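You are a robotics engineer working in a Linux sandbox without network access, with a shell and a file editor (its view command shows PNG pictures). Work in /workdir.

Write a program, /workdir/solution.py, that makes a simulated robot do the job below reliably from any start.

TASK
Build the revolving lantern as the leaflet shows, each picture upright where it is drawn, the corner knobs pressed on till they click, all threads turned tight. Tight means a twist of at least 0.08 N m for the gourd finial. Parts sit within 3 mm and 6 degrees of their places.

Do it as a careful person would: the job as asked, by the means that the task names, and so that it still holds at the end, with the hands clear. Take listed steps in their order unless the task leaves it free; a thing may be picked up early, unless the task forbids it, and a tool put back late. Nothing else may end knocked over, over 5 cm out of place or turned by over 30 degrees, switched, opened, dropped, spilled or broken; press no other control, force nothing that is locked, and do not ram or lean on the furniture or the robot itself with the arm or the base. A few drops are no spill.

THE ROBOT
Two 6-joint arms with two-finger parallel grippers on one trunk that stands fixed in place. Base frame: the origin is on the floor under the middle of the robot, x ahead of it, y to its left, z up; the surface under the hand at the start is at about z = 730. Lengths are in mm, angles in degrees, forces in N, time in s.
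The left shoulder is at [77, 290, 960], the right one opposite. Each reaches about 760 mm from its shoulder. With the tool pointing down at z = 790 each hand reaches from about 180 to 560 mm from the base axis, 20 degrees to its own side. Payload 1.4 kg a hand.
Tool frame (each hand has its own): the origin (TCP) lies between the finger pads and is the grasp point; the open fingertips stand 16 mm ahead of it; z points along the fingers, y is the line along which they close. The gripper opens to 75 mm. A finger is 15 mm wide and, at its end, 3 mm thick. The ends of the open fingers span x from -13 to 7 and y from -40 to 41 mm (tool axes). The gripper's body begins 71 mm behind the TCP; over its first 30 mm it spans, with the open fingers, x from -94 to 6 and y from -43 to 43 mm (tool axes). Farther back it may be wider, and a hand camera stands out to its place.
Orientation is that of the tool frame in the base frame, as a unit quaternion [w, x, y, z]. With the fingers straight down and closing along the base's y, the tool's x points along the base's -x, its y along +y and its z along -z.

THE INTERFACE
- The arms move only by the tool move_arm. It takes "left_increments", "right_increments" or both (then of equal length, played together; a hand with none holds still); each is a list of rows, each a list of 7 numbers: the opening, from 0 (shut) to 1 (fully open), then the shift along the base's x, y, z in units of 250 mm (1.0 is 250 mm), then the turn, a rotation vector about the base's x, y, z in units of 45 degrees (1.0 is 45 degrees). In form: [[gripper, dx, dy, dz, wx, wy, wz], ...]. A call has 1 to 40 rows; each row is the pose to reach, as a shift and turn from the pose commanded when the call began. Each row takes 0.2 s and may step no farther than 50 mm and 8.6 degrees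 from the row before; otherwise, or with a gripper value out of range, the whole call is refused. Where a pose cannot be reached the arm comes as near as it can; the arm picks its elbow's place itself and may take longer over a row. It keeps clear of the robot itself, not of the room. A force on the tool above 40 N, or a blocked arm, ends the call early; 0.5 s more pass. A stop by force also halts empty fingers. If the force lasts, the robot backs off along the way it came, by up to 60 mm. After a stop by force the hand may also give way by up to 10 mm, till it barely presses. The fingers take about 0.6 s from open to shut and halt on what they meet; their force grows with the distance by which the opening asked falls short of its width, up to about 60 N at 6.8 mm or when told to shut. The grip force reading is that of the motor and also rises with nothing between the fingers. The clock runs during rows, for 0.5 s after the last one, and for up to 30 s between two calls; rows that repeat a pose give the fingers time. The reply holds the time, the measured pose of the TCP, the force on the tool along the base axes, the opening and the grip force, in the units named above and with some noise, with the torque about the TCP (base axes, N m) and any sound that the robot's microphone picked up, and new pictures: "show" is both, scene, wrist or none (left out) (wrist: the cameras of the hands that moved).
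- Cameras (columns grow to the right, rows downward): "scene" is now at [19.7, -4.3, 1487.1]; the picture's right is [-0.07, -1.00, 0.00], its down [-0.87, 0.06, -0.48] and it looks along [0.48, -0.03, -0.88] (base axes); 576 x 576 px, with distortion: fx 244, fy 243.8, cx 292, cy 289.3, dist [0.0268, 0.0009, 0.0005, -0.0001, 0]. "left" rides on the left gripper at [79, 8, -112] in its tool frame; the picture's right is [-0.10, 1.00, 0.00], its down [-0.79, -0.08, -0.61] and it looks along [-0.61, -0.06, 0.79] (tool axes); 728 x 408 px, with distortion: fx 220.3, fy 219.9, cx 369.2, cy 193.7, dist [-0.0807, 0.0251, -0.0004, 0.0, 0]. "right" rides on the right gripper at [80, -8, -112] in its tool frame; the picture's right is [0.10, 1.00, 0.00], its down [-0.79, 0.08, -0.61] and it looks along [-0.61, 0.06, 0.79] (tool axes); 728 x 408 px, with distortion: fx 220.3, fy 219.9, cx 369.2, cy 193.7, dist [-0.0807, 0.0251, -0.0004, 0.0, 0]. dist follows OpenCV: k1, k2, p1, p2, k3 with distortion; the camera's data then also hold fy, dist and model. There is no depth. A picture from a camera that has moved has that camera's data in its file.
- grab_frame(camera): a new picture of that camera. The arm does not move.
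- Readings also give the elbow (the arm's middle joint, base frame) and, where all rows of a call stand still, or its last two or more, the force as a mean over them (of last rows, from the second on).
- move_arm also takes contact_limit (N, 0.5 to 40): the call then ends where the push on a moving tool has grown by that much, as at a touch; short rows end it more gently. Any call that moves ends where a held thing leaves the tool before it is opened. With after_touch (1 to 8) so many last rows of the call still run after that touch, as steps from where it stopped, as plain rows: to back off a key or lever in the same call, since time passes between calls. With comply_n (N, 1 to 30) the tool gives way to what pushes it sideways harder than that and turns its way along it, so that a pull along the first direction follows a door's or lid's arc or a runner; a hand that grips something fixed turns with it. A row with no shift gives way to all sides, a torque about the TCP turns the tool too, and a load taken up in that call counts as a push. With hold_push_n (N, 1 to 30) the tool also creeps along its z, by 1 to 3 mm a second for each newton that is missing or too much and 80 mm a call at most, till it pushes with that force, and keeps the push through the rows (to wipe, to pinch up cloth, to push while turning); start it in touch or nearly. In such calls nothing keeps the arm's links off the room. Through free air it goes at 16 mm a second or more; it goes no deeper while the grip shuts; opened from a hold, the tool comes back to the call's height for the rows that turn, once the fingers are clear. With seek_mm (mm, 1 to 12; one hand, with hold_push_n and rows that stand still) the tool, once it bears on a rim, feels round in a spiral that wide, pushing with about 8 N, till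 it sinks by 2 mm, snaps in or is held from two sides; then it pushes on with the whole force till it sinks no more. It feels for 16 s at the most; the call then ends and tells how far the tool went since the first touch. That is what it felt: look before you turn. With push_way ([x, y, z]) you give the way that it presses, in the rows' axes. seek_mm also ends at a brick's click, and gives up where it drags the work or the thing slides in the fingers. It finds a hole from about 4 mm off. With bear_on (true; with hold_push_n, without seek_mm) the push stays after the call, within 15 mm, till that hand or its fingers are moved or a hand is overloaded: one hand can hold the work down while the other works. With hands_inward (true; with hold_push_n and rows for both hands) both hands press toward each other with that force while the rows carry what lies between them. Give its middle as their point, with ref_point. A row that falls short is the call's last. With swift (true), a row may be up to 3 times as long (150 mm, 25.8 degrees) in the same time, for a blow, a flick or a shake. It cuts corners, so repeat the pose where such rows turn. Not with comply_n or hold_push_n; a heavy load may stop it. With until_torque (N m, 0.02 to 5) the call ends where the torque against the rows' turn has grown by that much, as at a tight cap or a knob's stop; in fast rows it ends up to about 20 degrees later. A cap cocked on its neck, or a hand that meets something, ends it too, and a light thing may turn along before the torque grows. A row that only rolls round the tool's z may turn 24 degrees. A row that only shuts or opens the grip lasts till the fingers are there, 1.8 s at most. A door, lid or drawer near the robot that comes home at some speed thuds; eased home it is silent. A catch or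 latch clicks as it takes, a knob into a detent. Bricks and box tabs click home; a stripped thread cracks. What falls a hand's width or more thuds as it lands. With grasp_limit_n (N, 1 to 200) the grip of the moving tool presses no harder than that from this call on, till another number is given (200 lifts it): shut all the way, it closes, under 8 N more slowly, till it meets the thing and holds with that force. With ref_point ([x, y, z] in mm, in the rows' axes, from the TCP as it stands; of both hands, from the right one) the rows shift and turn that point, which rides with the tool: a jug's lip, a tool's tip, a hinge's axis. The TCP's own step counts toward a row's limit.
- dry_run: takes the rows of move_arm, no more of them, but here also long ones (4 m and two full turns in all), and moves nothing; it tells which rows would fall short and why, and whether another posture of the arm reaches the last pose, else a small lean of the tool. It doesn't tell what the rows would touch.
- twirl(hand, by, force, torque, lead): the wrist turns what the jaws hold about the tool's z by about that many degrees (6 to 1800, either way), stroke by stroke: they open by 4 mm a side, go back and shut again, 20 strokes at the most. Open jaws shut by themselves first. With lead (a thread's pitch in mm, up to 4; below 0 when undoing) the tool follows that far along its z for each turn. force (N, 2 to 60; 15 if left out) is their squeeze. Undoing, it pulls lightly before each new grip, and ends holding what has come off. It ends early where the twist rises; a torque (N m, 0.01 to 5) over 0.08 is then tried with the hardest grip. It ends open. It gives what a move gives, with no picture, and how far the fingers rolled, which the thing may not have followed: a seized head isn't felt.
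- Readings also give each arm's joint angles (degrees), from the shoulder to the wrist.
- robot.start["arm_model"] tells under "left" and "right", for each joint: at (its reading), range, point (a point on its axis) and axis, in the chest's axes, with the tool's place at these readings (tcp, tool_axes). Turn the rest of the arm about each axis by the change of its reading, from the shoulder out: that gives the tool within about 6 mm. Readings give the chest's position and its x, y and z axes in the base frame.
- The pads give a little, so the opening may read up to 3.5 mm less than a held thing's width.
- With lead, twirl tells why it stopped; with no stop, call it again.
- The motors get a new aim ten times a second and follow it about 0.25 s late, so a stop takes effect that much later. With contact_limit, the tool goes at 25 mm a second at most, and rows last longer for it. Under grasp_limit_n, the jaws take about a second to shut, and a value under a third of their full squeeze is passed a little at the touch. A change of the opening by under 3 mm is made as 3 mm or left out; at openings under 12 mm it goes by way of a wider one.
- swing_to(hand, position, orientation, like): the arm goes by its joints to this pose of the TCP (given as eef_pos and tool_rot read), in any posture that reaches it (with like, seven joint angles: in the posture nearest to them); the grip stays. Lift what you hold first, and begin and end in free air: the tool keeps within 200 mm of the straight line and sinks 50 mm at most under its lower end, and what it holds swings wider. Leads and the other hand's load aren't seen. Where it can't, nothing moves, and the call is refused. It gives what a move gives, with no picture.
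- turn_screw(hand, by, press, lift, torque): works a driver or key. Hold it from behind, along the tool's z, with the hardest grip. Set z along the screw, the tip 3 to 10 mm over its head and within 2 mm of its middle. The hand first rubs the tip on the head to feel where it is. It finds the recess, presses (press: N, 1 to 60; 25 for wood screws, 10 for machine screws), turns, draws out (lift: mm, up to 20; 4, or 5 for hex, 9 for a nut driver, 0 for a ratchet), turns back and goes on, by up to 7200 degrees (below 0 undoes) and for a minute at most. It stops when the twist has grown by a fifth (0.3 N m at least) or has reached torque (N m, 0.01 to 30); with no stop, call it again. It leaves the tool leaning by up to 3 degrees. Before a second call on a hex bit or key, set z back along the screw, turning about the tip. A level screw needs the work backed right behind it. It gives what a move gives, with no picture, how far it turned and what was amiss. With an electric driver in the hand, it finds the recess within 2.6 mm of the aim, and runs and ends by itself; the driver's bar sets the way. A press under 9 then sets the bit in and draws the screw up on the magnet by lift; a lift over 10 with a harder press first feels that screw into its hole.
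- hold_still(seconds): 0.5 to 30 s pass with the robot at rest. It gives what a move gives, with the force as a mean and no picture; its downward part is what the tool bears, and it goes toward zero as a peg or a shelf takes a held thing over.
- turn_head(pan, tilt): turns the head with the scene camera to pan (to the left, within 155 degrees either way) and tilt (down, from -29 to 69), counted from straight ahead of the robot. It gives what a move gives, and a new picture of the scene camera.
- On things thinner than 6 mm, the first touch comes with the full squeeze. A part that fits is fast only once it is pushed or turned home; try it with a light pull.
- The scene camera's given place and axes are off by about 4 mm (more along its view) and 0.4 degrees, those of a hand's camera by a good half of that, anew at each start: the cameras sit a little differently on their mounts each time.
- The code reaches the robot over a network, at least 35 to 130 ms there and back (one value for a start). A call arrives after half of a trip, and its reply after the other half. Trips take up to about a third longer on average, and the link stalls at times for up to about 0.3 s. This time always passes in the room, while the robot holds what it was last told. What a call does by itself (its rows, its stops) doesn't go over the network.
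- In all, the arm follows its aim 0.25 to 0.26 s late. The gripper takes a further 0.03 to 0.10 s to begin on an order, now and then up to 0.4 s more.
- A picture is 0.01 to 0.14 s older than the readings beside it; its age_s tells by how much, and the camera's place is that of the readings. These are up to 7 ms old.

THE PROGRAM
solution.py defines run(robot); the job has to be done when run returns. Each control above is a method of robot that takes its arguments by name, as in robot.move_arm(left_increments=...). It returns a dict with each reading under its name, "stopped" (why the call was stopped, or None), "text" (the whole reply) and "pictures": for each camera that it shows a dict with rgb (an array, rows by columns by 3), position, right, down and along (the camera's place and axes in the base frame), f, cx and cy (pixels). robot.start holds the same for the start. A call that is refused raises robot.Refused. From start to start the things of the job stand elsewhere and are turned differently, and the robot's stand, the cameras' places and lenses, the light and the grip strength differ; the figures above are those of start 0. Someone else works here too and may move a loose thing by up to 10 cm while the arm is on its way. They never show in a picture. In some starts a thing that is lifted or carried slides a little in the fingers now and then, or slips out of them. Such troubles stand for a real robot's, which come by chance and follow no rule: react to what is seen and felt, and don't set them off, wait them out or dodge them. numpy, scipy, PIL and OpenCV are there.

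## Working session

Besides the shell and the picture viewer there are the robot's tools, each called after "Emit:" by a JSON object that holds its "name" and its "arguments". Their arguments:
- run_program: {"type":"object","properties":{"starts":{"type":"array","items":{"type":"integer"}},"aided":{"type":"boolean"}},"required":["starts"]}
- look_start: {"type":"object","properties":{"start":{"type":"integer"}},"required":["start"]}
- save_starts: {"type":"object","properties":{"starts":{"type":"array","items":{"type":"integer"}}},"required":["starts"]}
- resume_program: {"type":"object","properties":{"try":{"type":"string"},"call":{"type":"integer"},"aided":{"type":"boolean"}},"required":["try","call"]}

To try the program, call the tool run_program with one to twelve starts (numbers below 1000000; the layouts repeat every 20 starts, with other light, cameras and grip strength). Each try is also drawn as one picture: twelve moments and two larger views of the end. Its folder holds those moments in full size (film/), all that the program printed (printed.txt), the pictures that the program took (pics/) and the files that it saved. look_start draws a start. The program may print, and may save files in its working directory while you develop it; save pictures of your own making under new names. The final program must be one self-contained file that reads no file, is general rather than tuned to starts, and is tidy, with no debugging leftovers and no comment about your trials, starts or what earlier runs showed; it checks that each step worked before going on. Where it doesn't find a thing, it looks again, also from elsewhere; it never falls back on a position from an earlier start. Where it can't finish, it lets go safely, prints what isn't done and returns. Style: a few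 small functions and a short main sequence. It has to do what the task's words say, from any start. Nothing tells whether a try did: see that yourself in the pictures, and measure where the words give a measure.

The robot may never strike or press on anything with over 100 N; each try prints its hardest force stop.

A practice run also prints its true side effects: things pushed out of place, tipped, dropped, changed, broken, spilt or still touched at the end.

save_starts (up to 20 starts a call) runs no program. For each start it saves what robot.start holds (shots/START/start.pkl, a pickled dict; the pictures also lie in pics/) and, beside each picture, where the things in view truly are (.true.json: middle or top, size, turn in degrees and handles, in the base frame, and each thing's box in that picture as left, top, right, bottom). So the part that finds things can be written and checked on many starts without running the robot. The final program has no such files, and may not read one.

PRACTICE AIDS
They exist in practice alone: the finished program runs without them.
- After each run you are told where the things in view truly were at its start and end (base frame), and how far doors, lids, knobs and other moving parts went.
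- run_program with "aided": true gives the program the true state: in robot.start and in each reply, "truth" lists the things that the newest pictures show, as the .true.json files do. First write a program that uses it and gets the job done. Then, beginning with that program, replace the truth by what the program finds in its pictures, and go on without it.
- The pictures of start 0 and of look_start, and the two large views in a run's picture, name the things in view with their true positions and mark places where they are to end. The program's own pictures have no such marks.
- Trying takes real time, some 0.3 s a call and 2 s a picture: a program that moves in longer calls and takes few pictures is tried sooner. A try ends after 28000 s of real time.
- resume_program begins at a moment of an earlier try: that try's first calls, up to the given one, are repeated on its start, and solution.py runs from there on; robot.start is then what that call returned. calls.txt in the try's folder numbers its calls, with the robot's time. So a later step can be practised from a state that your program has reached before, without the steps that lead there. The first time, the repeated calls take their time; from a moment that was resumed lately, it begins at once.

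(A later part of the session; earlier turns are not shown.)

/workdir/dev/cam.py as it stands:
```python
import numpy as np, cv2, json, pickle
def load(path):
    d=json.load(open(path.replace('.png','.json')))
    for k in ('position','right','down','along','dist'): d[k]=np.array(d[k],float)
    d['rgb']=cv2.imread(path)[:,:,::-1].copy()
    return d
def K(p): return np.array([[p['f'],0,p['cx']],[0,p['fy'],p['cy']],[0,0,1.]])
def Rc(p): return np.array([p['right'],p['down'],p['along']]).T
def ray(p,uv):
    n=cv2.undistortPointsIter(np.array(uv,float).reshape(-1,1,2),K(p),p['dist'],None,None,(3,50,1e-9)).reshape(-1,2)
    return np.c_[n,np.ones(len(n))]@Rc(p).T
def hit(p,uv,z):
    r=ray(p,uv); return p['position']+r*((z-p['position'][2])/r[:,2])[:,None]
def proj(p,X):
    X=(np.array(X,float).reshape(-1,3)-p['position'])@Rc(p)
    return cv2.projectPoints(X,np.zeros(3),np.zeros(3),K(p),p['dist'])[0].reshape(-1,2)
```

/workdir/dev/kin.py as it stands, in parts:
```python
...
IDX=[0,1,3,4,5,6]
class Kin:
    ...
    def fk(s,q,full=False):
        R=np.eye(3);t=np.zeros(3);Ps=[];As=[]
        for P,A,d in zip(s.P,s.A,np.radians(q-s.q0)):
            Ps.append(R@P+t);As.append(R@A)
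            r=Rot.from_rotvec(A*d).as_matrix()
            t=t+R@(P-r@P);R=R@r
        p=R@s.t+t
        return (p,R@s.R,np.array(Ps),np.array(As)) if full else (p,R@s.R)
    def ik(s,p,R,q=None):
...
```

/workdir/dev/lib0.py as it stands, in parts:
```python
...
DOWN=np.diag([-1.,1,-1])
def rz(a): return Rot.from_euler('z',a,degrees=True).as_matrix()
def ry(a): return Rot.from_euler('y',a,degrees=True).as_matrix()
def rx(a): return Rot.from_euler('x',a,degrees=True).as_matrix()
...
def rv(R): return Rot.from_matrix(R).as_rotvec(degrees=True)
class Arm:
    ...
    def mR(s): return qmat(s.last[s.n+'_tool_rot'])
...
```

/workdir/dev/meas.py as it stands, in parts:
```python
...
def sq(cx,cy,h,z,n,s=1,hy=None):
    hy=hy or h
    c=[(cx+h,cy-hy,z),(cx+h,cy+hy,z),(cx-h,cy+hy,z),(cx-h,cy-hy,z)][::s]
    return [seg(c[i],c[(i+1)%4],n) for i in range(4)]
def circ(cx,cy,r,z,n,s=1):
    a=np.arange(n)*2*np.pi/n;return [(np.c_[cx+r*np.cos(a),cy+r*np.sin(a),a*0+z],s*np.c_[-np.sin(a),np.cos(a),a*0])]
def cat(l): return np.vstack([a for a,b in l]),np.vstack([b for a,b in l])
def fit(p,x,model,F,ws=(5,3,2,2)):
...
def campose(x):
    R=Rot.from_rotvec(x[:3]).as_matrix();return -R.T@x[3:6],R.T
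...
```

Emit:
{"name": "run_program", "arguments": {"starts": [0,1,2], "aided": true}}

```text
start 0: the program ran to its end; ended at 176 s after 198 calls; force stops 0; side effects: none; picture: runs/005_start0/film.png
truly, at the start (base frame, mm): lantern base middle [406.0, -85.0, 742.0], turned 6.0 degrees; bamboo post middle [246.0, 216.0, 816.0], turned -91.0 degrees; bamboo post middle [316.0, 215.0, 816.0], turned -91.0 degrees; bamboo post middle [386.0, 214.0, 816.0], turned -91.0 degrees; bamboo post middle [456.0, 213.0, 816.0], turned -91.0 degrees; red star panel middle [321.0, 325.0, 798.0], turned -91.0 degrees; yellow carp panel middle [460.0, 323.0, 798.0], turned -91.0 degrees; blue moon panel middle [251.0, 326.0, 798.0], turned -91.0 degrees; green lotus panel middle [390.0, 324.0, 798.0], turned -91.0 degrees; tin candle middle [260.0, -290.0, 749.0], turned -90.0 degrees; tin candle middle [260.0, -365.0, 749.0], turned -90.0 degrees; lantern spindle middle [260.0, -430.0, 797.0], turned -90.0 degrees; paper shadow drum middle [470.0, -300.0, 768.0], turned -90.0 degrees; foil vane wheel middle [357.0, -300.0, 744.0], turned -90.0 degrees; lantern roof middle [433.0, -445.0, 751.0], turned -90.0 degrees; corner knob middle [245.0, 158.0, 747.0], turned -91.0 degrees
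truly, at the end (base frame, mm): lantern base middle [406.0, -85.0, 742.0], turned 6.0 degrees; bamboo post middle [246.0, 216.0, 816.0], turned -91.0 degrees; bamboo post middle [316.0, 215.0, 816.0], turned -91.0 degrees; bamboo post middle [386.0, 214.0, 816.0], turned -91.0 degrees; bamboo post middle [456.0, 213.0, 816.0], turned -91.0 degrees; red star panel middle [321.0, 325.0, 798.0], turned -91.0 degrees; yellow carp panel middle [460.0, 323.0, 798.0], turned -91.0 degrees; blue moon panel middle [251.0, 326.0, 798.0], turned -91.0 degrees; green lotus panel middle [390.0, 324.0, 798.0], turned -91.0 degrees; tin candle middle [260.0, -290.0, 749.0], turned -90.0 degrees; tin candle middle [260.0, -365.0, 749.0], turned -90.0 degrees; paper shadow drum middle [470.0, -300.0, 768.0], turned -90.0 degrees; foil vane wheel middle [357.0, -300.0, 744.0], turned -90.0 degrees; lantern roof middle [433.0, -445.0, 751.0], turned -90.0 degrees; corner knob middle [245.0, 158.0, 747.0], turned -91.0 degrees; corner knob middle [315.0, 157.0, 747.0], turned -91.0 degrees
0.2 q [28.6, 43.6, 0.0, 65.9, 69.9, 90.6, 26.5] None
right t 157.8 cmd [416. -85. 880.] err [1.  0.2 5.3] [-0.2 -0.8  1.1] F [-3.0, -2.0, -0.5] T [-0.05, -0.03, 0.05] w 75.0 0.0 q [28.5, 43.6, 0.0, 65.9, 69.9, 90.6, 27.4] None
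right t 158.6 cmd [416. -85. 880.] err [1.  1.3 5.3] [-0.2 -0.8  1. ] F [-2.1, -0.9, -0.5] T [-0.07, -0.01, 0.0] w 75.0 0.1 q [28.5, 43.6, 0.0, 65.9, 69.9, 90.6, 28.5] None
right t 159.4 cmd [416. -85. 880.] err [1.1 1.8 5.2] [-0.2 -0.8  1.3] F [-1.3, 0.6, 0.7] T [-0.05, -0.03, 0.05] w 75.0 0.0 q [28.5, 43.6, 0.0, 65.9, 69.9, 90.6, 29.2] None
right t 160.3 cmd [416. -85. 880.] err [1.5 1.9 5.3] [-0.3 -0.8  1.2] F [0.7, 1.3, 1.7] T [-0.06, -0.02, 0.04] w 75.0 0.0 q [28.4, 43.6, 0.0, 65.9, 69.9, 90.6, 30.2] None
right t 161.1 cmd [416. -85. 880.] err [1.1 2.3 4.8] [-0.3 -0.7  1.3] F [2.8, 1.6, 2.0] T [-0.1, 0.02, 0.05] w 75.0 0.1 q [28.4, 43.6, 0.0, 66.0, 69.9, 90.6, 31.2] None
right t 162.0 cmd [416. -85. 880.] err [0.2 1.7 2.4] [-0.4 -0.4  1.1] F [3.4, 3.3, 2.4] T [-0.07, 0.05, 0.05] w 75.0 0.0 q [28.3, 43.6, 0.0, 66.7, 69.6, 90.6, 32.2] None
right t 162.9 cmd [416. -85. 880.] err [0.5 1.  1.8] [-0.5 -0.3  1.1] F [0.4, 2.2, 1.4] T [-0.08, 0.0, 0.05] w 75.0 0.0 q [28.1, 43.6, 0.0, 66.8, 69.5, 90.5, 33.0] None
right t 163.7 cmd [416. -85. 880.] err [0.5 1.  1.7] [-0.5 -0.3 -0. ] F [0.8, 0.7, 0.7] T [-0.09, -0.01, -0.02] w 75.0 0.1 q [28.1, 43.6, 0.0, 66.8, 69.5, 90.5, 33.2] None
right t 164.5 cmd [416. -85. 880.] err [0.4 0.5 1.7] [-0.5 -0.2 -0.4] F [-0.3, 1.2, -0.2] T [-0.07, -0.02, -0.03] w 75.0 0.0 q [28.1, 43.6, 0.0, 66.8, 69.5, 90.5, 32.5] None
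right t 165.4 cmd [416. -85. 880.] err [-0.2  0.1  1.5] [-0.3 -0.2 -0.8] F [-2.8, -0.9, 0.3] T [-0.07, -0.03, -0.09] w 75.0 0.1 q [28.1, 43.6, 0.0, 66.8, 69.6, 90.5, 31.9] None
right t 166.2 cmd [416. -85. 880.] err [ 0.  -0.7  1.6] [-0.3 -0.3 -0.5] F [-1.9, -1.0, -0.1] T [-0.06, -0.03, -0.06] w 75.0 0.0 q [28.2, 43.6, 0.0, 66.8, 69.5, 90.5, 30.6] None
right t 167.1 cmd [416. -85. 880.] err [-0.1 -1.   1.6] [-0.5 -0.3 -0.9] F [-2.5, -1.4, -0.8] T [-0.07, -0.01, -0.02] w 75.0 0.0 q [28.2, 43.6, 0.0, 66.8, 69.6, 90.5, 30.1] None
right t 167.9 cmd [416. -85. 880.] err [-0.5 -1.9  1.5] [-0.3 -0.3 -0.7] F [-3.2, -1.8, -0.5] T [-0.04, -0.05, -0.05] w 75.0 0.2 q [28.2, 43.6, 0.0, 66.8, 69.6, 90.5, 28.9] None
[415.5, -86.9, 881.5] [28.2, 43.6, 0.0, 66.8, 69.6, 90.5, 28.9]
[415.6, -86.8, 881.5] [28.2, 43.6, 0.0, 66.8, 69.6, 90.5, 28.8]
[415.7, -86.8, 881.5] [28.2, 43.6, 0.0, 66.8, 69.6, 90.5, 28.8]

start 1: the program ran to its end; ended at 158 s after 198 calls; force stops 0; side effects: none; picture: runs/005_start1/film.png
truly, at the start (base frame, mm): lantern base middle [352.0, -119.0, 742.0], turned -6.0 degrees; bamboo post middle [249.0, 195.0, 816.0], turned -92.0 degrees; bamboo post middle [319.0, 193.0, 816.0], turned -92.0 degrees; bamboo post middle [389.0, 191.0, 816.0], turned -92.0 degrees; bamboo post middle [459.0, 189.0, 816.0], turned -92.0 degrees; red star panel middle [321.0, 303.0, 798.0], turned -92.0 degrees; yellow carp panel middle [461.0, 299.0, 798.0], turned -92.0 degrees; blue moon panel middle [255.0, 305.0, 798.0], turned -92.0 degrees; green lotus panel middle [391.0, 301.0, 798.0], turned -92.0 degrees; tin candle middle [260.0, -290.0, 749.0], turned -90.0 degrees; tin candle middle [260.0, -365.0, 749.0], turned -90.0 degrees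; lantern spindle middle [260.0, -430.0, 797.0], turned -90.0 degrees; paper shadow drum middle [470.0, -300.0, 768.0], turned -90.0 degrees; foil vane wheel middle [357.0, -300.0, 744.0], turned -90.0 degrees; lantern roof middle [433.0, -445.0, 751.0], turned -90.0 degrees; corner knob middle [248.0, 137.0, 747.0], turned -92.0 degrees
truly, at the end (base frame, mm): lantern base middle [352.0, -119.0, 742.0], turned -6.0 degrees; bamboo post middle [249.0, 195.0, 816.0], turned -92.0 degrees; bamboo post middle [319.0, 193.0, 816.0], turned -92.0 degrees; bamboo post middle [389.0, 191.0, 816.0], turned -92.0 degrees; bamboo post middle [459.0, 189.0, 816.0], turned -92.0 degrees; red star panel middle [321.0, 303.0, 798.0], turned -92.0 degrees; yellow carp panel middle [461.0, 299.0, 798.0], turned -92.0 degrees; blue moon panel middle [255.0, 305.0, 798.0], turned -92.0 degrees; green lotus panel middle [391.0, 301.0, 798.0], turned -92.0 degrees; tin candle middle [260.0, -290.0, 749.0], turned -90.0 degrees; tin candle middle [260.0, -365.0, 749.0], turned -90.0 degrees; lantern spindle middle [260.0, -430.0, 797.0], turned -90.0 degrees; paper shadow drum middle [470.0, -300.0, 768.0], turned -90.0 degrees; foil vane wheel middle [357.0, -300.0, 744.0], turned -90.0 degrees; lantern roof middle [433.0, -445.0, 751.0], turned -90.0 degrees; corner knob middle [248.0, 137.0, 747.0], turned -92.0 degrees
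 None
right t 140.8 cmd [ 362. -119.  880.] err [-1.2  0.   2.5] [ 0.  -0.7  1.3] F [-1.9, 0.3, -0.4] T [-0.05, -0.02, 0.07] w 75.0 0.1 q [28.0, 28.2, 0.0, 91.5, 59.7, 90.3, 26.6] None
right t 141.6 cmd [ 362. -119.  880.] err [-1.1  0.6  2.6] [-0.  -0.7  1.2] F [-2.1, -0.3, 0.6] T [-0.01, -0.02, 0.01] w 75.0 0.1 q [27.9, 28.2, 0.0, 91.5, 59.7, 90.3, 27.7] None
right t 142.3 cmd [ 362. -119.  880.] err [-0.2  0.2  2.6] [-0.  -0.7  1.3] F [-0.3, -0.8, 1.2] T [-0.03, -0.02, 0.04] w 75.0 0.0 q [27.7, 28.2, 0.0, 91.5, 59.7, 90.3, 28.5] None
right t 143.1 cmd [ 362. -119.  880.] err [-0.5  0.9  2.8] [-0.  -0.7  1.3] F [-0.8, 0.3, 0.5] T [0.02, 0.01, 0.06] w 75.0 0.0 q [27.7, 28.2, 0.0, 91.5, 59.7, 90.3, 29.4] None
right t 143.9 cmd [ 362. -119.  880.] err [-0.4  1.6  2.5] [-0.  -0.7  1.4] F [-0.5, 0.6, 1.4] T [-0.02, -0.04, 0.08] w 75.0 0.0 q [27.7, 28.2, 0.0, 91.5, 59.7, 90.3, 30.4] None
right t 144.6 cmd [ 362. -119.  880.] err [-0.1  1.8  2.5] [-0.  -0.7  1.3] F [0.7, 1.2, 0.7] T [-0.01, -0.02, 0.03] w 75.0 0.1 q [27.6, 28.2, 0.0, 91.5, 59.7, 90.3, 31.3] None
right t 145.4 cmd [ 362. -119.  880.] err [0.4 1.6 2.4] [-0.  -0.7  1.4] F [-0.1, 1.0, 0.0] T [-0.06, -0.04, 0.05] w 75.0 0.1 q [27.5, 28.2, 0.0, 91.5, 59.7, 90.3, 32.2] None
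right t 146.1 cmd [ 362. -119.  880.] err [0.4 1.7 2.4] [ 0.1 -0.7  0.2] F [1.8, 1.4, 1.4] T [-0.03, 0.0, 0.04] w 75.0 0.0 q [27.5, 28.2, 0.0, 91.5, 59.7, 90.3, 32.3] None
right t 146.9 cmd [ 362. -119.  880.] err [0.3 1.4 2.4] [-0.  -0.7 -0.5] F [-1.3, 0.6, 1.3] T [-0.02, 0.0, -0.01] w 75.0 0.1 q [27.5, 28.2, 0.0, 91.5, 59.7, 90.3, 32.0] None
right t 147.6 cmd [ 362. -119.  880.] err [0.3 0.8 2.4] [-0.  -0.7 -0.4] F [-1.4, 0.0, -0.7] T [0.04, -0.04, -0.07] w 75.0 0.1 q [27.5, 28.2, 0.0, 91.5, 59.7, 90.3, 30.9] None
right t 148.4 cmd [ 362. -119.  880.] err [0.1 0.7 2.3] [-0.  -0.7 -0.7] F [-2.2, -1.5, -0.5] T [0.0, -0.05, -0.07] w 75.0 0.0 q [27.6, 28.2, 0.0, 91.5, 59.7, 90.3, 30.4] None
right t 149.1 cmd [ 362. -119.  880.] err [ 0.2 -0.2  2.6] [-0.  -0.7 -0.7] F [-2.6, -0.3, -0.3] T [-0.01, -0.03, -0.05] w 75.0 0.0 q [27.6, 28.2, 0.0, 91.5, 59.7, 90.3, 29.2] None
right t 149.9 cmd [ 362. -119.  880.] err [ 0.  -0.6  2.5] [ 0.  -0.7 -0.7] F [-2.6, -1.1, 0.3] T [0.01, 0.0, -0.02] w 75.0 0.1 q [27.6, 28.2, 0.0, 91.5, 59.7, 90.3, 28.3] None
[362.1, -119.7, 882.5] [27.6, 28.2, 0.0, 91.5, 59.7, 90.3, 28.1]
[362.1, -119.7, 882.5] [27.6, 28.3, 0.0, 91.5, 59.7, 90.3, 28.1]
[362.2, -119.6, 882.4] [27.6, 28.3, 0.0, 91.4, 59.7, 90.3, 28.1]

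start 2: the program ran to its end; ended at 170 s after 198 calls; force stops 0; side effects: none; picture: runs/005_start2/film.png
truly, at the start (base frame, mm): lantern base middle [377.0, -134.0, 742.0], turned -99.0 degrees; bamboo post middle [295.0, 158.0, 816.0], turned -89.0 degrees; bamboo post middle [365.0, 159.0, 816.0], turned -89.0 degrees; bamboo post middle [435.0, 160.0, 816.0], turned -89.0 degrees; bamboo post middle [505.0, 161.0, 816.0], turned -89.0 degrees; red star panel middle [362.0, 269.0, 798.0], turned -89.0 degrees; yellow carp panel middle [502.0, 271.0, 798.0], turned -89.0 degrees; blue moon panel middle [292.0, 268.0, 798.0], turned -89.0 degrees; green lotus panel middle [432.0, 270.0, 798.0], turned -89.0 degrees; tin candle middle [310.0, -340.0, 749.0], turned -90.0 degrees; tin candle middle [310.0, -415.0, 749.0], turned -90.0 degrees; lantern spindle middle [310.0, -480.0, 797.0], turned -90.0 degrees; paper shadow drum middle [520.0, -350.0, 768.0], turned -90.0 degrees; foil vane wheel middle [407.0, -350.0, 744.0], turned -90.0 degrees; lantern roof middle [483.0, -495.0, 751.0], turned -90.0 degrees; corner knob middle [296.0, 100.0, 747.0], turned -89.0 degrees
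truly, at the end (base frame, mm): lantern base middle [377.0, -134.0, 742.0], turned -99.0 degrees; bamboo post middle [295.0, 158.0, 816.0], turned -89.0 degrees; bamboo post middle [365.0, 159.0, 816.0], turned -89.0 degrees; bamboo post middle [435.0, 160.0, 816.0], turned -89.0 degrees; bamboo post middle [505.0, 161.0, 816.0], turned -89.0 degrees; red star panel middle [362.0, 269.0, 798.0], turned -89.0 degrees; yellow carp panel middle [502.0, 271.0, 798.0], turned -89.0 degrees; blue moon panel middle [292.0, 268.0, 798.0], turned -89.0 degrees; green lotus panel middle [432.0, 270.0, 798.0], turned -89.0 degrees; tin candle middle [310.0, -340.0, 749.0], turned -90.0 degrees; tin candle middle [310.0, -415.0, 749.0], turned -90.0 degrees; lantern spindle middle [310.0, -480.0, 797.0], turned -90.0 degrees; paper shadow drum middle [520.0, -350.0, 768.0], turned -90.0 degrees; foil vane wheel middle [407.0, -350.0, 744.0], turned -90.0 degrees; lantern roof middle [483.0, -495.0, 751.0], turned -90.0 degrees; corner knob middle [296.0, 100.0, 747.0], turned -89.0 degrees
6, 61.9, 90.4, 22.5] None
right t 152.0 cmd [ 387. -134.  880.] err [0.6 0.1 3. ] [-0.1 -0.8  1.1] F [0.3, 0.3, 1.3] T [-0.05, -0.01, 0.07] w 74.9 0.0 q [24.4, 32.0, 0.0, 85.6, 61.8, 90.4, 23.3] None
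right t 152.8 cmd [ 387. -134.  880.] err [0.8 0.5 3. ] [-0.1 -0.7  0.9] F [0.8, 0.5, 0.3] T [-0.05, -0.01, 0.08] w 74.9 0.0 q [24.3, 32.0, 0.0, 85.6, 61.8, 90.4, 24.4] None
right t 153.6 cmd [ 387. -134.  880.] err [0.9 0.3 2.9] [-0.1 -0.7  1.1] F [-2.3, -0.8, -0.2] T [-0.01, -0.07, 0.04] w 74.9 0.0 q [24.2, 32.0, 0.0, 85.6, 61.9, 90.4, 25.1] None
right t 154.4 cmd [ 387. -134.  880.] err [1.  0.8 3. ] [-0.1 -0.7  0.9] F [1.9, 1.2, 1.2] T [-0.03, 0.02, 0.06] w 74.9 0.0 q [24.2, 32.0, 0.0, 85.6, 61.8, 90.4, 26.1] None
right t 155.3 cmd [ 387. -134.  880.] err [1.5 0.6 2.9] [-0.1 -0.7  0.8] F [1.0, 1.7, 0.5] T [-0.04, 0.0, 0.03] w 74.9 0.1 q [24.0, 32.0, 0.0, 85.6, 61.8, 90.4, 27.1] None
right t 156.1 cmd [ 387. -134.  880.] err [1.2 0.9 2.3] [-0.3 -0.6  0.9] F [1.4, 1.3, 1.6] T [-0.02, 0.02, 0.03] w 74.9 0.0 q [23.9, 32.0, 0.0, 85.8, 61.8, 90.4, 28.0] None
right t 156.9 cmd [ 387. -134.  880.] err [1.1 1.2 2.2] [-0.3 -0.6  1.2] F [-0.1, 1.5, 0.2] T [-0.07, -0.01, 0.05] w 74.9 0.1 q [23.9, 32.0, 0.0, 85.8, 61.8, 90.4, 28.7] None
right t 157.7 cmd [ 387. -134.  880.] err [1.1 1.6 2.3] [-0.3 -0.6 -0.2] F [0.7, 1.0, 0.7] T [-0.02, -0.05, -0.04] w 74.9 0.0 q [23.9, 32.0, 0.0, 85.8, 61.8, 90.4, 29.1] None
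right t 158.5 cmd [ 387. -134.  880.] err [0.9 1.4 2.3] [-0.2 -0.5 -0.6] F [-0.5, 0.7, 0.0] T [-0.04, 0.04, -0.03] w 74.9 0.0 q [24.0, 32.0, 0.0, 85.8, 61.9, 90.4, 28.6] None
right t 159.3 cmd [ 387. -134.  880.] err [0.6 0.9 2. ] [-0.2 -0.5 -0.7] F [-1.2, 0.1, 0.0] T [-0.02, -0.03, -0.05] w 74.9 0.1 q [24.0, 32.0, 0.0, 85.8, 61.9, 90.4, 27.7] None
right t 160.2 cmd [ 387. -134.  880.] err [0.5 0.4 2. ] [-0.2 -0.5 -0.6] F [-0.6, -0.4, -0.2] T [-0.05, -0.02, -0.03] w 74.9 0.1 q [24.0, 32.0, 0.0, 85.8, 61.9, 90.4, 26.7] None
right t 161.0 cmd [ 387. -134.  880.] err [0.2 0.2 2. ] [-0.2 -0.5 -0.7] F [-2.1, -1.1, 0.0] T [-0.01, -0.03, -0.01] w 74.9 0.0 q [24.1, 32.0, 0.0, 85.8, 61.9, 90.4, 25.8] None
right t 161.8 cmd [ 387. -134.  880.] err [-0.1 -0.3  2.1] [-0.2 -0.5 -0.7] F [-1.8, -0.2, 1.2] T [-0.01, -0.01, -0.05] w 74.9 0.1 q [24.2, 32.0, 0.0, 85.8, 61.9, 90.4, 24.9] None
[386.9, -134.4, 882.1] [24.2, 32.0, 0.0, 85.8, 61.9, 90.4, 24.8]
[387.0, -134.4, 882.1] [24.2, 32.0, 0.0, 85.8, 61.9, 90.4, 24.8]
[387.0, -134.3, 882.0] [24.2, 32.0, 0.0, 85.8, 61.9, 90.4, 24.8]
```

```bash
ls /workdir/runs /workdir/runs/*5_start0; head -30 /workdir/runs/*5_start0/printed.txt | cut -c1-200
```

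```text
/workdir/runs:
002_start1
003_start0
004_start0
005_start0
005_start1
005_start2

/workdir/runs/005_start0:
calls.txt
film
film.png
log.pkl
pics
printed.txt
solution.py
left t 2.4 cmd [ 300.  450. 1000.] err [-0.1 -0.9  0. ] [ 0.9 -0.7  1.7] F [-4.3, -2.1, -0.9] T [0.02, -0.02, 0.06] w 75.0 0.0 q [-27.9, 10.5, 0.0, 88.5, 80.6, 89.9, -26.9] None
right t 3.6 cmd [ 350. -200.  980.] err [ 5.3  1.4 -2.9] [ 0.9 -0.2  1.8] F [4.3, 1.6, 1.4] T [0.02, -0.02, 0.07] w 75.0 0.2 q [16.5, 17.8, 0.0, 84.6, 77.2, 89.2, 14.7] None
t: 4.8
left_eef_pos: [297.2, 449.5, 1000.4]
left_tool_rot: [-0.001, 0.002, 1.0, -0.002]
left_ft_force: [-3.8, -2.3, -2.1]
left_ft_torque: [0.05, -0.04, 0.06]
left_gripper_width: 75.0
left_gripper_force: 0.1
left_joint angles: [-28.0, 10.5, 0.0, 88.5, 81.3, 89.9, -28.2]
left_elbow: [120.0, 331.9, 1220.1]
right_eef_pos: [406.7, -87.8, 876.7]
right_tool_rot: [-0.015, -0.012, 1.0, -0.005]
right_ft_force: [-6.5, -2.9, -1.5]
right_ft_torque: [-0.02, 0.02, 0.03]
right_gripper_width: 75.0
right_gripper_force: 0.1
right_joint angles: [28.5, 43.8, 0.0, 68.0, 70.0, 89.7, 27.0]
right_elbow: [238.1, -202.9, 1151.2]
chest position: [0.0, -0.2, 959.9]
chest axes: [[1.0, 0.0001, 0.0], [-0.0001, 1.0, 0.0], [0.0, 0.0, 1.0]]
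head pan, tilt: [-3.7, 61.2]
right t 5.6 cmd [418. -85. 880.] err [-4.   1.3  2.3] [0.3 0.2 0.8] F [-6.0, -2.3, -0.7] T [0.05, 0.0, 0.02] w 75.0 0.2 q [28.5, 43.8, 0.0, 66.4, 69.8, 89.7, 27.7] None
right t 6.5 cmd [420. -85. 880.] err [-2.9  2.8  4.9] [ 0.6 -0.5  0.7] F [-8.3, -3.4, -1.2] T [0.05, -0.04, 0.03] w 75.0 0.0 q [28.4, 43.8, 0.0, 65.6, 69.9, 89.7, 27.7] None
right t 7.3 cmd [422. -85. 880.] err [-2.1  3.2  5.4] [ 0.7 -0.6  0.7] F [-6.9, -3.5, -1.4] T [0.05, -0.04, 0.02] w 75.0 0.1 q [28.3, 44.3, 0.0, 64.7, 70.2, 89.7, 27.7] None
right t 8.2 cmd [424. -85. 880.] err [-2.2  3.6  6.1] [ 0.7 -0.7  0.5] F [-8.5, -3.1, -1.7] T [0.08, -0.02, 0.07] w 75.0 0.3 q [28.2, 44.8, 0.0, 63.6, 70.7, 89.7, 27.7] None
right t 9.0 cmd [426. -85. 880.] err [-3.1  3.6  5.6] [ 0.7 -0.5  0.5] F [-8.6, -4.6, -1.1] T [0.04, 0.0, 0.02] w 75.0 0.2 q [28.1, 45.2, 0.0, 63.1, 70.9, 89.7, 27.7] None
right t 9.8 cmd [428. -85. 880.] err [-3.4  3.2  5.7] [ 0.7 -0.5  0.3] F [-8.7, -3.6, -1.3] T [0.04, -0.06, 0.0] w 75.0 0.1 q [28.0, 45.6, 0.0, 62.4, 71.3, 89.7, 27.6] None
right t 10.7 cmd [430. -85. 880.] err [-2.4  4.1  5.9] [ 0.7 -0.7  0.3] F [-9.0, -4.1, -1.9] T [0.07, -0.02, -0.01] w 75.0 0.1 q [27.9, 46.2, 0.0, 61.1, 71.7, 89.7, 27.6] None
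right t 11.5 cmd [432. -85. 880.] err [-3.4  3.5  5.7] [ 0.7 -0.6  0.2] F [-8.3, -4.1, -1.8] T [0.06, -0.05, 0.0] w 75.0 0.1 q [27.8, 46.5, 0.0, 60.7, 71.9, 89.7, 27.6] None
```

```bash
cd /workdir/dev; cat > plot.py <<'E'
import numpy as np,cv2
COL=[(0,0,255),(0,160,0),(255,0,0),(0,160,200),(200,0,200),(120,120,0),(0,0,0)]
def panel(series,title='',W=700,H=200):
    im=np.full((H,W,3),255,np.uint8)
    xs=np.concatenate([s[0] for s in series]);ys=np.concatenate([s[1] for s in series])
    x0,x1,y0,y1=np.nanmin(xs),np.nanmax(xs),np.nanmin(ys),np.nanmax(ys)
    f=lambda x,y:(int(45+(x-x0)/(x1-x0+1e-9)*(W-55)),int(H-15-(y-y0)/(y1-y0+1e-9)*(H-30)))
    if y0<0<y1: cv2.line(im,f(x0,0),f(x1,0),(200,200,200))
    for (x,y),c in zip(series,COL):
        p=[f(a,b) for a,b in zip(x,y) if np.isfinite(b)]
        for a,b in zip(p,p[1:]): cv2.line(im,a,b,c,1,cv2.LINE_AA)
        for a in p: cv2.circle(im,a,1,c,-1)
    for t,o in((f'{y1:.2f}',(0,20)),(f'{y0:.2f}',(0,H-15)),(f'{x0:.1f}',(45,H-2)),(f'{x1:.1f}',(W-45,H-2)),(title,(60,11))): cv2.putText(im,t,o,0,.4,(0,0,0))
    return im
def grid(ps,cols,out='/tmp/a.png'):
    while len(ps)%cols: ps.append(ps[0]*0+255)
    cv2.imwrite(out,np.vstack([np.hstack(ps[i:i+cols]) for i in range(0,len(ps),cols)]))
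E
cat > t3.py <<'E'
from meas import *
from kin import *
from lib0 import qmat,rv,rz
from plot import *
import sys
s=int(sys.argv[1]);log=pickle.load(open(f'../runs/005_start{s}/log.pkl','rb'));st=pickle.load(open(f'../shots/{s}/start.pkl','rb'));k=Kin(st,'right')
B=[t for t in json.load(open(f'../shots/{s}/pics/000_scene.true.json'))['things'] if t['name']=='lantern base'][0]
Bp=np.array(B['centre'])+[0,0,12];BR=rz(B['yaw'])
def base(g):
    l=sq(0,0,75,0,30)+circ(33,0,19.4,0,30,-1)+circ(-33,0,19.4,0,30,-1)
    for a in(-1,1):
        for b in(-1,1): l+=sq(a*60,b*60,5.15,0,3,-1)
    return cat(l)
qc=[];qm=[];D=[];x=None;N=[]
for i,l in enumerate(log):
    m=np.array(l['r']['right_joint angles'])[IDX];qm.append(m);qc.append(k.ik(l['p'],l['R'],m)[0])
    if l['r'].get('pictures'):
        p=l['r']['pictures']['right'];I=p['rgb'].astype(float);F=I[...,0]-I[...,1]
        Rm=Rc(p);pm=p['position']
        if x is None: dR,dp,ws=np.eye(3),np.zeros(3),(25,15,8,4,2,2)
        else: ws=(5,3,2)
        Rt=dR@Rm;pt=pm+dp
        x=np.r_[Rot.from_matrix(Rt.T@BR).as_rotvec(),Rt.T@(Bp-pt)]
        x,e,n=fit(p,x,base,F,ws);c,R=campose(x);Rt=BR@R;pt=Bp+BR@c
        dR=Rt@Rm.T;dp=pt-pm
        tcp=np.array(l['r']['right_eef_pos']);D.append(np.r_[pt+dR@(tcp-pm)-tcp,rv(dR),e]);N.append(i)
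qc=np.array(qc);qm=np.array(qm);D=np.array(D);n=np.arange(len(qc))
ps=[panel([(n,qc[:,j]-qc[0,j]),(n,qm[:,j]-qc[0,j])],f'j{j} cmd red, read green',H=150) for j in range(6)]
print(D.mean(0),D.std(0))
ps+=[panel([(N,D[:,j]-D[:,j].mean()) for j in range(3)],'true-read tcp'),panel([(N,D[:,j]-D[:,j].mean()) for j in range(3,6)],'true-read rot')]
ps=[cv2.resize(p,(700,180)) if p.shape[0]!=180 else p for p in ps]
grid(ps,2)
E
python3 t3.py 2; python3 t3.py 1; python3 t3.py 0
```

```text
[ 4.99 -2.48 -0.85 -0.38  0.06  0.16  0.11] [0.62 0.91 0.32 0.12 0.14 0.14 0.01]
[ 0.91 -0.17  0.12  1.36  0.29 -3.12  0.17] [0.68 0.99 0.39 0.15 0.17 0.17 0.02]
[ 5.33 -4.72 -3.62  0.09  1.48  0.32  0.13] [0.74 1.   0.48 0.12 0.14 0.14 0.01]
```

View /tmp/a.png

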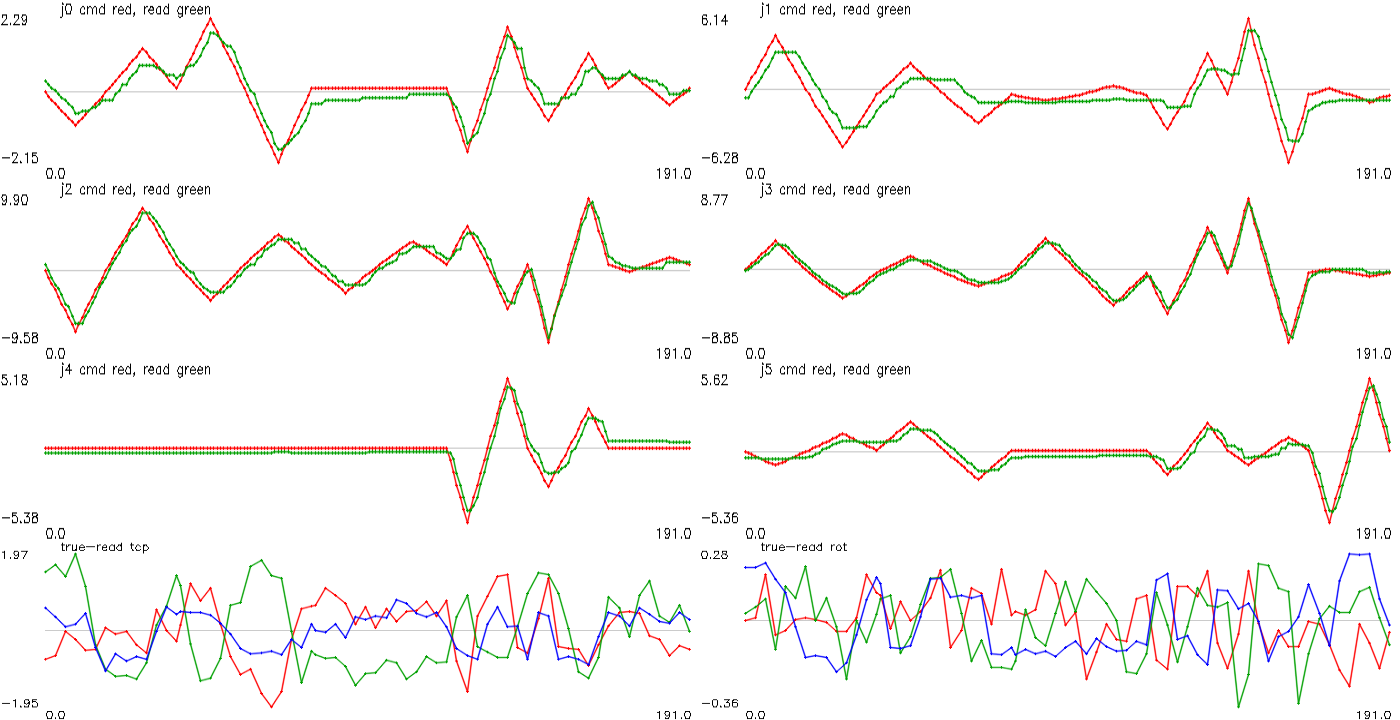

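```bash
cd /workdir/dev; cat >> t3.py <<'E'
ps=[panel([(n,qc[:,j]-qm[:,j]),(n[1:],np.diff(qm[:,j]))],f'j{j} cmd-read red, step green',H=170) for j in range(6)]
grid(ps,2)
E
python3 t3.py 0
```

```text
[ 5.33 -4.72 -3.62  0.09  1.48  0.32  0.13] [0.74 1.   0.48 0.12 0.14 0.14 0.01]
```

View /tmp/a.png

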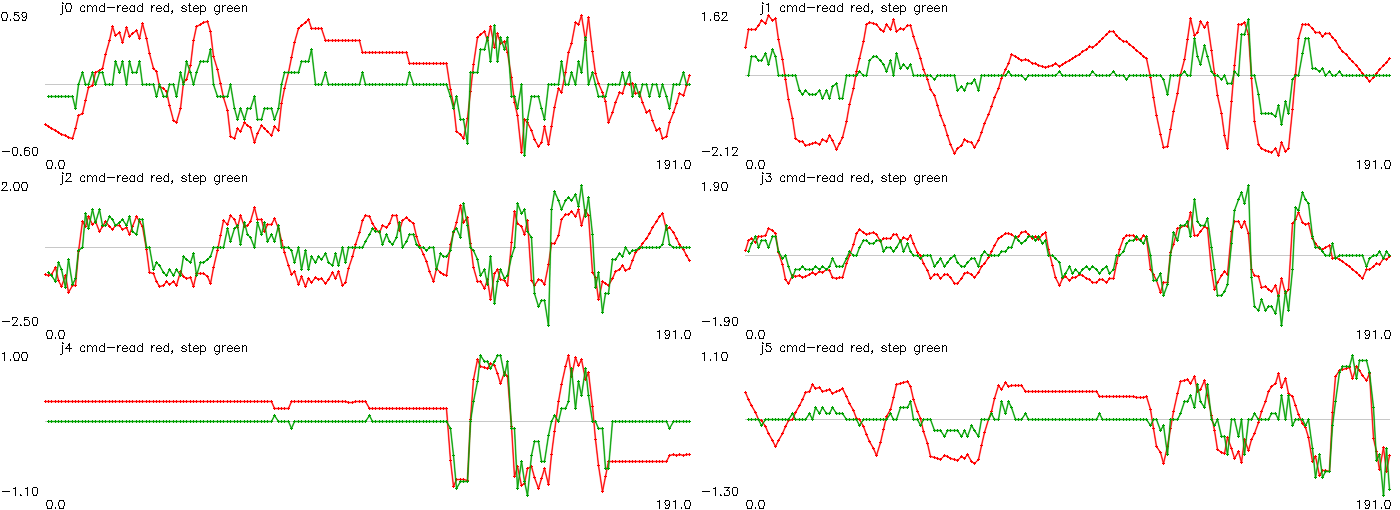

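```bash
cd /workdir/dev; cat > t4.py <<'E'
from kin import *
import pickle
np.set_printoptions(precision=2,suppress=True,linewidth=200)
for s in range(3):
    log=pickle.load(open(f'../runs/005_start{s}/log.pkl','rb'));st=pickle.load(open(f'../shots/{s}/start.pkl','rb'));k=Kin(st,'right')
    E=[];T=[]
    for l in log:
        m=np.array(l['r']['right_joint angles'])[IDX];E.append(k.ik(l['p'],l['R'],m)[0]-m)
        p,R,P,A=k.fk(m,True)
        T.append(np.cross(A,(p-P)/1000)@np.array(l['r']['right_ft_force'])+A@np.array(l['r']['right_ft_torque']))
    E=np.array(E);T=np.array(T)
    f=np.array([np.polyfit(np.radians(E[:,j]),T[:,j],1) for j in range(6)])
    print('K',f[:,0],'off',f[:,1],'res',(T-np.radians(E)*f[:,0]-f[:,1]).std(0),'band',np.percentile(E,[8,92],axis=0).T.ravel())
E
python3 t4.py
cat kin.py lib0.py | sed 's/^        print(s.n.*$/        if L["stopped"]: print(L["stopped"])/' > ../solution.py; cat >> ../solution.py <<'E'
def run(robot):
    rng=np.random.default_rng(1)
    T={t['name']:t for t in robot.start['truth']}
    B=np.array(T['lantern base']['centre'])+[0,0,12]
    log=[]
    arms={n:Arm(robot,n) for n in('left','right')};ks={n:Kin(robot.start,n) for n in arms};qs={n:ks[n].q0.copy() for n in arms}
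    def goq(n,q,**kw):
        a=arms[n];k=ks[n];N=int(max(2,np.abs(q-qs[n]).max()/3.5))+1
        qq=[qs[n]+(q-qs[n])*i/N for i in range(1,N+1)]+[q]*3
        while qq:
            rows=[]
            for x in qq[:40]:
                p,R=k.fk(x);rows.append([1.,*((p-a.p)/250).tolist(),*(rv(R@a.R.T)/45).tolist()])
            qq=qq[40:]
            r=robot.move_arm(**{n+'_increments':rows},**({} if qq else kw));a.p,a.R=p,R
            if r['stopped']: print(r['stopped'])
        qs[n]=q;return r
    park=np.array([-35,5,85,80,90,-20.])
    goq('left',park);goq('right',park)
    for n in arms:
        k=ks[n];cnt=0
        while cnt<45:
            tgt=B if n=='left' or cnt<33 else np.array(T['lantern roof']['centre'])+[0,0,-7]
            az=np.degrees(np.arctan2(*(tgt[:2]-k.P[0,:2])[::-1]))
            R=rz(az+rng.uniform(-100,100))@ry(-rng.uniform(-15,40))@rx(rng.uniform(-20,20))@DOWN
            d=R@np.array([-.61+rng.uniform(.2,.45),rng.uniform(-.3,.3),.79]);d/=np.linalg.norm(d)
            p=tgt-d*rng.uniform(230,400)-R@np.array([80,0,-112.])
            q,e=k.ik(p,R,[20,30,80,60,90,0])
            if e>.1 or (q<k.lim[:,0]+4).any() or (q>k.lim[:,1]-4).any() or q[2]<25 or p[0]>B[0]+50 or p[0]<200: continue
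            path=[k.fk(qs[n]+(q-qs[n])*t) for t in np.linspace(0,1,12)]
            if min(min(pp[2],(pp+RR@[80,0,-112])[2]-30,(pp+RR@[-90,0,-70])[2]-20) for pp,RR in path)<(925 if n=='left' or cnt>=33 or cnt==0 else 880): continue
            r=goq(n,q,show='wrist');log.append(dict(arm=n,q=q,r=r,tgt='lantern base' if tgt is B else 'lantern roof'));cnt+=1
        goq(n,np.array([qs[n][0],5,85,80,90,0.]));goq(n,park)
    pickle.dump(log,open('log.pkl','wb'))
E
```

```text
K [ -38.28   28.26 -114.99  126.21    2.87   -8.13] off [ 0.01  0.18  0.07  0.29  0.01 -0.02] res [0.25 0.68 0.84 0.83 0.13 0.15] band [-0.43  0.48 -1.87  1.36 -1.22  1.   -0.76  0.73 -0.69  0.66 -0.67  0.66]
K [ -33.48   17.15 -105.4    96.85    8.86   -7.16] off [-0.04  0.13 -0.29 -0.04  0.04 -0.01] res [0.23 0.54 0.55 0.6  0.14 0.1 ] band [-0.57  0.41 -1.54  1.19 -1.25  0.8  -0.65  0.76 -0.63  0.58 -0.73  0.67]
K [ -35.78   19.08 -103.82   86.22    3.47   -6.67] off [ 0.    0.11 -0.1   0.15 -0.01 -0.  ] res [0.23 0.51 0.65 0.63 0.12 0.09] band [-0.34  0.37 -1.53  1.19 -1.12  0.87 -0.84  0.71 -0.55  0.41 -0.6   0.69]
```

Emit:
{"name": "run_program", "arguments": {"starts": [0,1,19], "aided": true}}

```text
start 0: the simulator could not run this start; take another

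start 1: the simulator could not run this start; take another

start 19: the program ran to its end; ended at 527 s after 107 calls; force stops 0; side effects: none; picture: runs/006_start19/film.png
truly, at the start (base frame, mm): lantern base middle [419.0, -56.0, 742.0], turned 34.0 degrees; bamboo post middle [300.0, 185.0, 816.0], turned -88.0 degrees; bamboo post middle [370.0, 188.0, 816.0], turned -88.0 degrees; bamboo post middle [440.0, 190.0, 816.0], turned -88.0 degrees; bamboo post middle [510.0, 192.0, 816.0], turned -88.0 degrees; red star panel middle [365.0, 297.0, 798.0], turned -88.0 degrees; yellow carp panel middle [505.0, 302.0, 798.0], turned -88.0 degrees; blue moon panel middle [295.0, 295.0, 798.0], turned -88.0 degrees; green lotus panel middle [435.0, 300.0, 798.0], turned -88.0 degrees; tin candle middle [310.0, -290.0, 749.0], turned -90.0 degrees; tin candle middle [310.0, -365.0, 749.0], turned -90.0 degrees; lantern spindle middle [310.0, -430.0, 797.0], turned -90.0 degrees; paper shadow drum middle [520.0, -300.0, 768.0], turned -90.0 degrees; foil vane wheel middle [407.0, -300.0, 744.0], turned -90.0 degrees; lantern roof middle [483.0, -445.0, 751.0], turned -90.0 degrees; corner knob middle [302.0, 127.0, 747.0], turned -88.0 degrees
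truly, at the end (base frame, mm): lantern base middle [419.0, -56.0, 742.0], turned 34.0 degrees; bamboo post middle [300.0, 185.0, 816.0], turned -88.0 degrees; bamboo post middle [370.0, 188.0, 816.0], turned -88.0 degrees; bamboo post middle [440.0, 190.0, 816.0], turned -88.0 degrees; bamboo post middle [510.0, 192.0, 816.0], turned -88.0 degrees; red star panel middle [365.0, 297.0, 798.0], turned -88.0 degrees; yellow carp panel middle [505.0, 302.0, 798.0], turned -88.0 degrees; blue moon panel middle [295.0, 295.0, 798.0], turned -88.0 degrees; green lotus panel middle [435.0, 300.0, 798.0], turned -88.0 degrees; tin candle middle [310.0, -290.0, 749.0], turned -90.0 degrees; tin candle middle [310.0, -365.0, 749.0], turned -90.0 degrees; lantern spindle middle [310.0, -430.0, 797.0], turned -90.0 degrees; paper shadow drum middle [520.0, -300.0, 768.0], turned -90.0 degrees; foil vane wheel middle [407.0, -300.0, 744.0], turned -90.0 degrees; lantern roof middle [483.0, -445.0, 751.0], turned -90.0 degrees; corner knob middle [302.0, 127.0, 747.0], turned -88.0 degrees
```

```bash
cd /workdir/runs; ls -d 006*; for d in 006_start0 006_start1; do ls $d | tr '\n' ' '; ls $d/pics 2>/dev/null | wc -l; tail -2 $d/calls.txt; done; cat 006_start19/printed.txt | head
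```

```text
006_start0
006_start1
006_start19
pics printed.txt solution.py 162
pics printed.txt solution.py 162tail: cannot open '006_start0/calls.txt' for reading: No such file or directory
tail: cannot open '006_start1/calls.txt' for reading: No such file or directory
```

```bash
cd /workdir/dev; cat > t5.py <<'E'
from meas import *
from kin import *
from lib0 import qmat,rv,rz
import glob,sys
def base(g):
    l=sq(0,0,75,0,30)+circ(33,0,19.4,0,30,-1)+circ(-33,0,19.4,0,30,-1)
    for a in(-1,1):
        for b in(-1,1): l+=sq(a*60,b*60,5.15,0,3,-1)
    return cat(l)
def roof(g):
    l=sq(0,0,75,0,30)
    for a in(-1,1):
        for b in(-1,1): l+=circ(a*60,b*60,4.6,0,12,-1)+sq(a*29,b*29,20,0,8,-1)
    return cat(l)
out={}
for s in (0,1,19):
    st=pickle.load(open(f'../shots/{s}/start.pkl','rb'))
    TT={t['name']:t for c in('scene','left','right') for t in json.load(open(f'../shots/{s}/pics/000_{c}.true.json'))['things']}
    for n in('left','right'):
        k=Kin(st,n);p0=st['pictures'][n];mR=k.R.T@Rc(p0);mp=k.R.T@(p0['position']-k.t);L=[]
        for i,f in enumerate(sorted(glob.glob(f'../runs/006_start{s}/pics/*_{n}.png'))[1:]):
            isb=n=='left' or i<33
            B=TT['lantern base' if isb else 'lantern roof'];Bp=np.array(B['centre'])+[0,0,12 if isb else -7];BR=rz(B['yaw']);M=base if isb else roof
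            p=load(f);I=cv2.GaussianBlur(p['rgb'].astype('f4'),(0,0),.5);F=(I[...,0]+I[...,2]-2*I[...,1])/(I.sum(2)+60)
            G=cv2.GaussianBlur(np.clip(F,0,.12),(0,0),2.5);gy,gx=np.gradient(G)
            Rm=Rc(p);pm=p['position'];P,T=M(0);P=P[::2];T=T[::2];best=(-1,)
            for w in np.mgrid[-7:7.1:1,-7:7.1:1,-6:6.1:3].reshape(3,-1).T:
                Rt=Rm@Rot.from_rotvec(w,degrees=True).as_matrix();X=(P@BR.T+Bp-pm)@Rt;X2=X+T@BR.T@Rt
                def pr(X):
                    u=X[:,:2]/X[:,2:];r=(u*u).sum(1)[:,None];return u*(1-.0807*r+.0251*r*r)*220.2+[369.2,193.7]
                u=pr(X);t=pr(X2)-u;t/=np.linalg.norm(t,axis=1)[:,None];u=np.rint(u).astype(int);ok=(u>=0).all(1)&(u<[728,408]).all(1);u=u[ok];t=t[ok]
                sc=(gx[u[:,1],u[:,0]]*t[:,1]-gy[u[:,1],u[:,0]]*t[:,0]).sum()
                if sc>best[0]: best=(sc,Rt)
            Rt=best[1];x=np.r_[Rot.from_matrix(Rt.T@BR).as_rotvec(),Rt.T@(Bp-pm)]
            x,e,m=fit(p,x,M,F,(6,4,2,2));c,R=campose(x)
            Rtool=Rm@mR.T;q,er=k.ik(pm-Rtool@mp,Rtool,[20,30,80,60,90,0])
            L.append(dict(q=q,er=er,e=e,m=m,isb=isb,c=c,R=R,Bp=Bp,yaw=B['yaw'],mR=mR,mp=mp,f=f))
        out[s,n]=L;print(s,n,np.round([l['e'] for l in L],2))
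pickle.dump(out,open('calib.pkl','wb'))
E
timeout 500 python3 t5.py
```

```text
0 left [0.38 0.39 0.28 0.31 0.34 0.3  0.17 0.18 0.43 0.45 0.6  0.3  0.29 0.2  0.4  0.21 0.34 0.17 0.34 0.22 0.62 0.23 0.3  0.44 0.56 0.29 0.27 0.21 0.24 0.35 0.36 0.17 0.32 0.23 0.22 0.29 0.19 0.59 0.21
 0.21 0.23 0.27 0.31 0.38 0.24]
0 right [0.29 0.33 0.44 0.21 0.28 0.41 0.39 0.17 0.5  0.21 0.49 0.3  0.3  0.29 0.45 0.44 0.21 0.38 0.31 0.19 0.37 0.23 0.25 0.15 0.51 0.29 0.18 0.43 0.34 0.33 0.23 0.35 0.31]
1 left [0.25 0.49 1.34 0.26 0.21 0.22 0.17 0.38 0.24 0.51 0.29 0.2  0.58 0.2  0.23 0.17 0.3  0.22 0.53 0.25 0.38 0.39 0.63 0.26 0.23 0.21 0.19 0.3  0.3  0.17 0.3  0.44 0.23 0.24 0.48 0.32 0.24 0.23 0.24
 0.21 0.24 0.25 0.19 0.27 0.34]
1 right [0.2  0.38 0.24 0.3  0.28 0.2  0.49 0.17 0.23 0.19 0.35 0.3  0.23 0.52 0.33 0.36 0.36 0.77 0.22 0.13 0.36 0.34 0.14 0.91 0.23 0.35 0.82 0.58 0.92 1.14 0.71 0.97 1.21]
19 left [0.38 0.65 0.34 0.36 0.36 0.31 0.35 0.31 0.45 0.41 0.27 0.43 0.35 0.25 0.74 0.27 0.3  0.36 0.3  0.34 0.34 0.3  0.44 0.38 0.33 0.26 0.29 0.32 0.35 0.31 0.33 0.45 0.3  0.49 0.38 0.29 0.25 0.25 0.55
 0.33 0.24 0.32 0.52 0.34 0.25]
19 right [0.32 0.39 0.49 0.39 0.26 0.37 0.47 0.33 0.5  0.34 0.4  0.3  0.3  0.51 0.61 0.53 0.59 0.35 0.25 0.36 0.46 0.34 0.29 0.38 0.22 0.66 0.47 0.33 0.37 0.33 0.29 0.64 0.56 0.24 0.29 0.49 0.41 0.41 0.27
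 0.21 0.48 0.34 0.2  0.23 0.5 ]/workdir/dev/t5.py:31: RuntimeWarning: invalid value encountered in cast
  u=pr(X);t=pr(X2)-u;t/=np.linalg.norm(t,axis=1)[:,None];u=np.rint(u).astype(int);ok=(u>=0).all(1)&(u<[728,408]).all(1);u=u[ok];t=t[ok]
```

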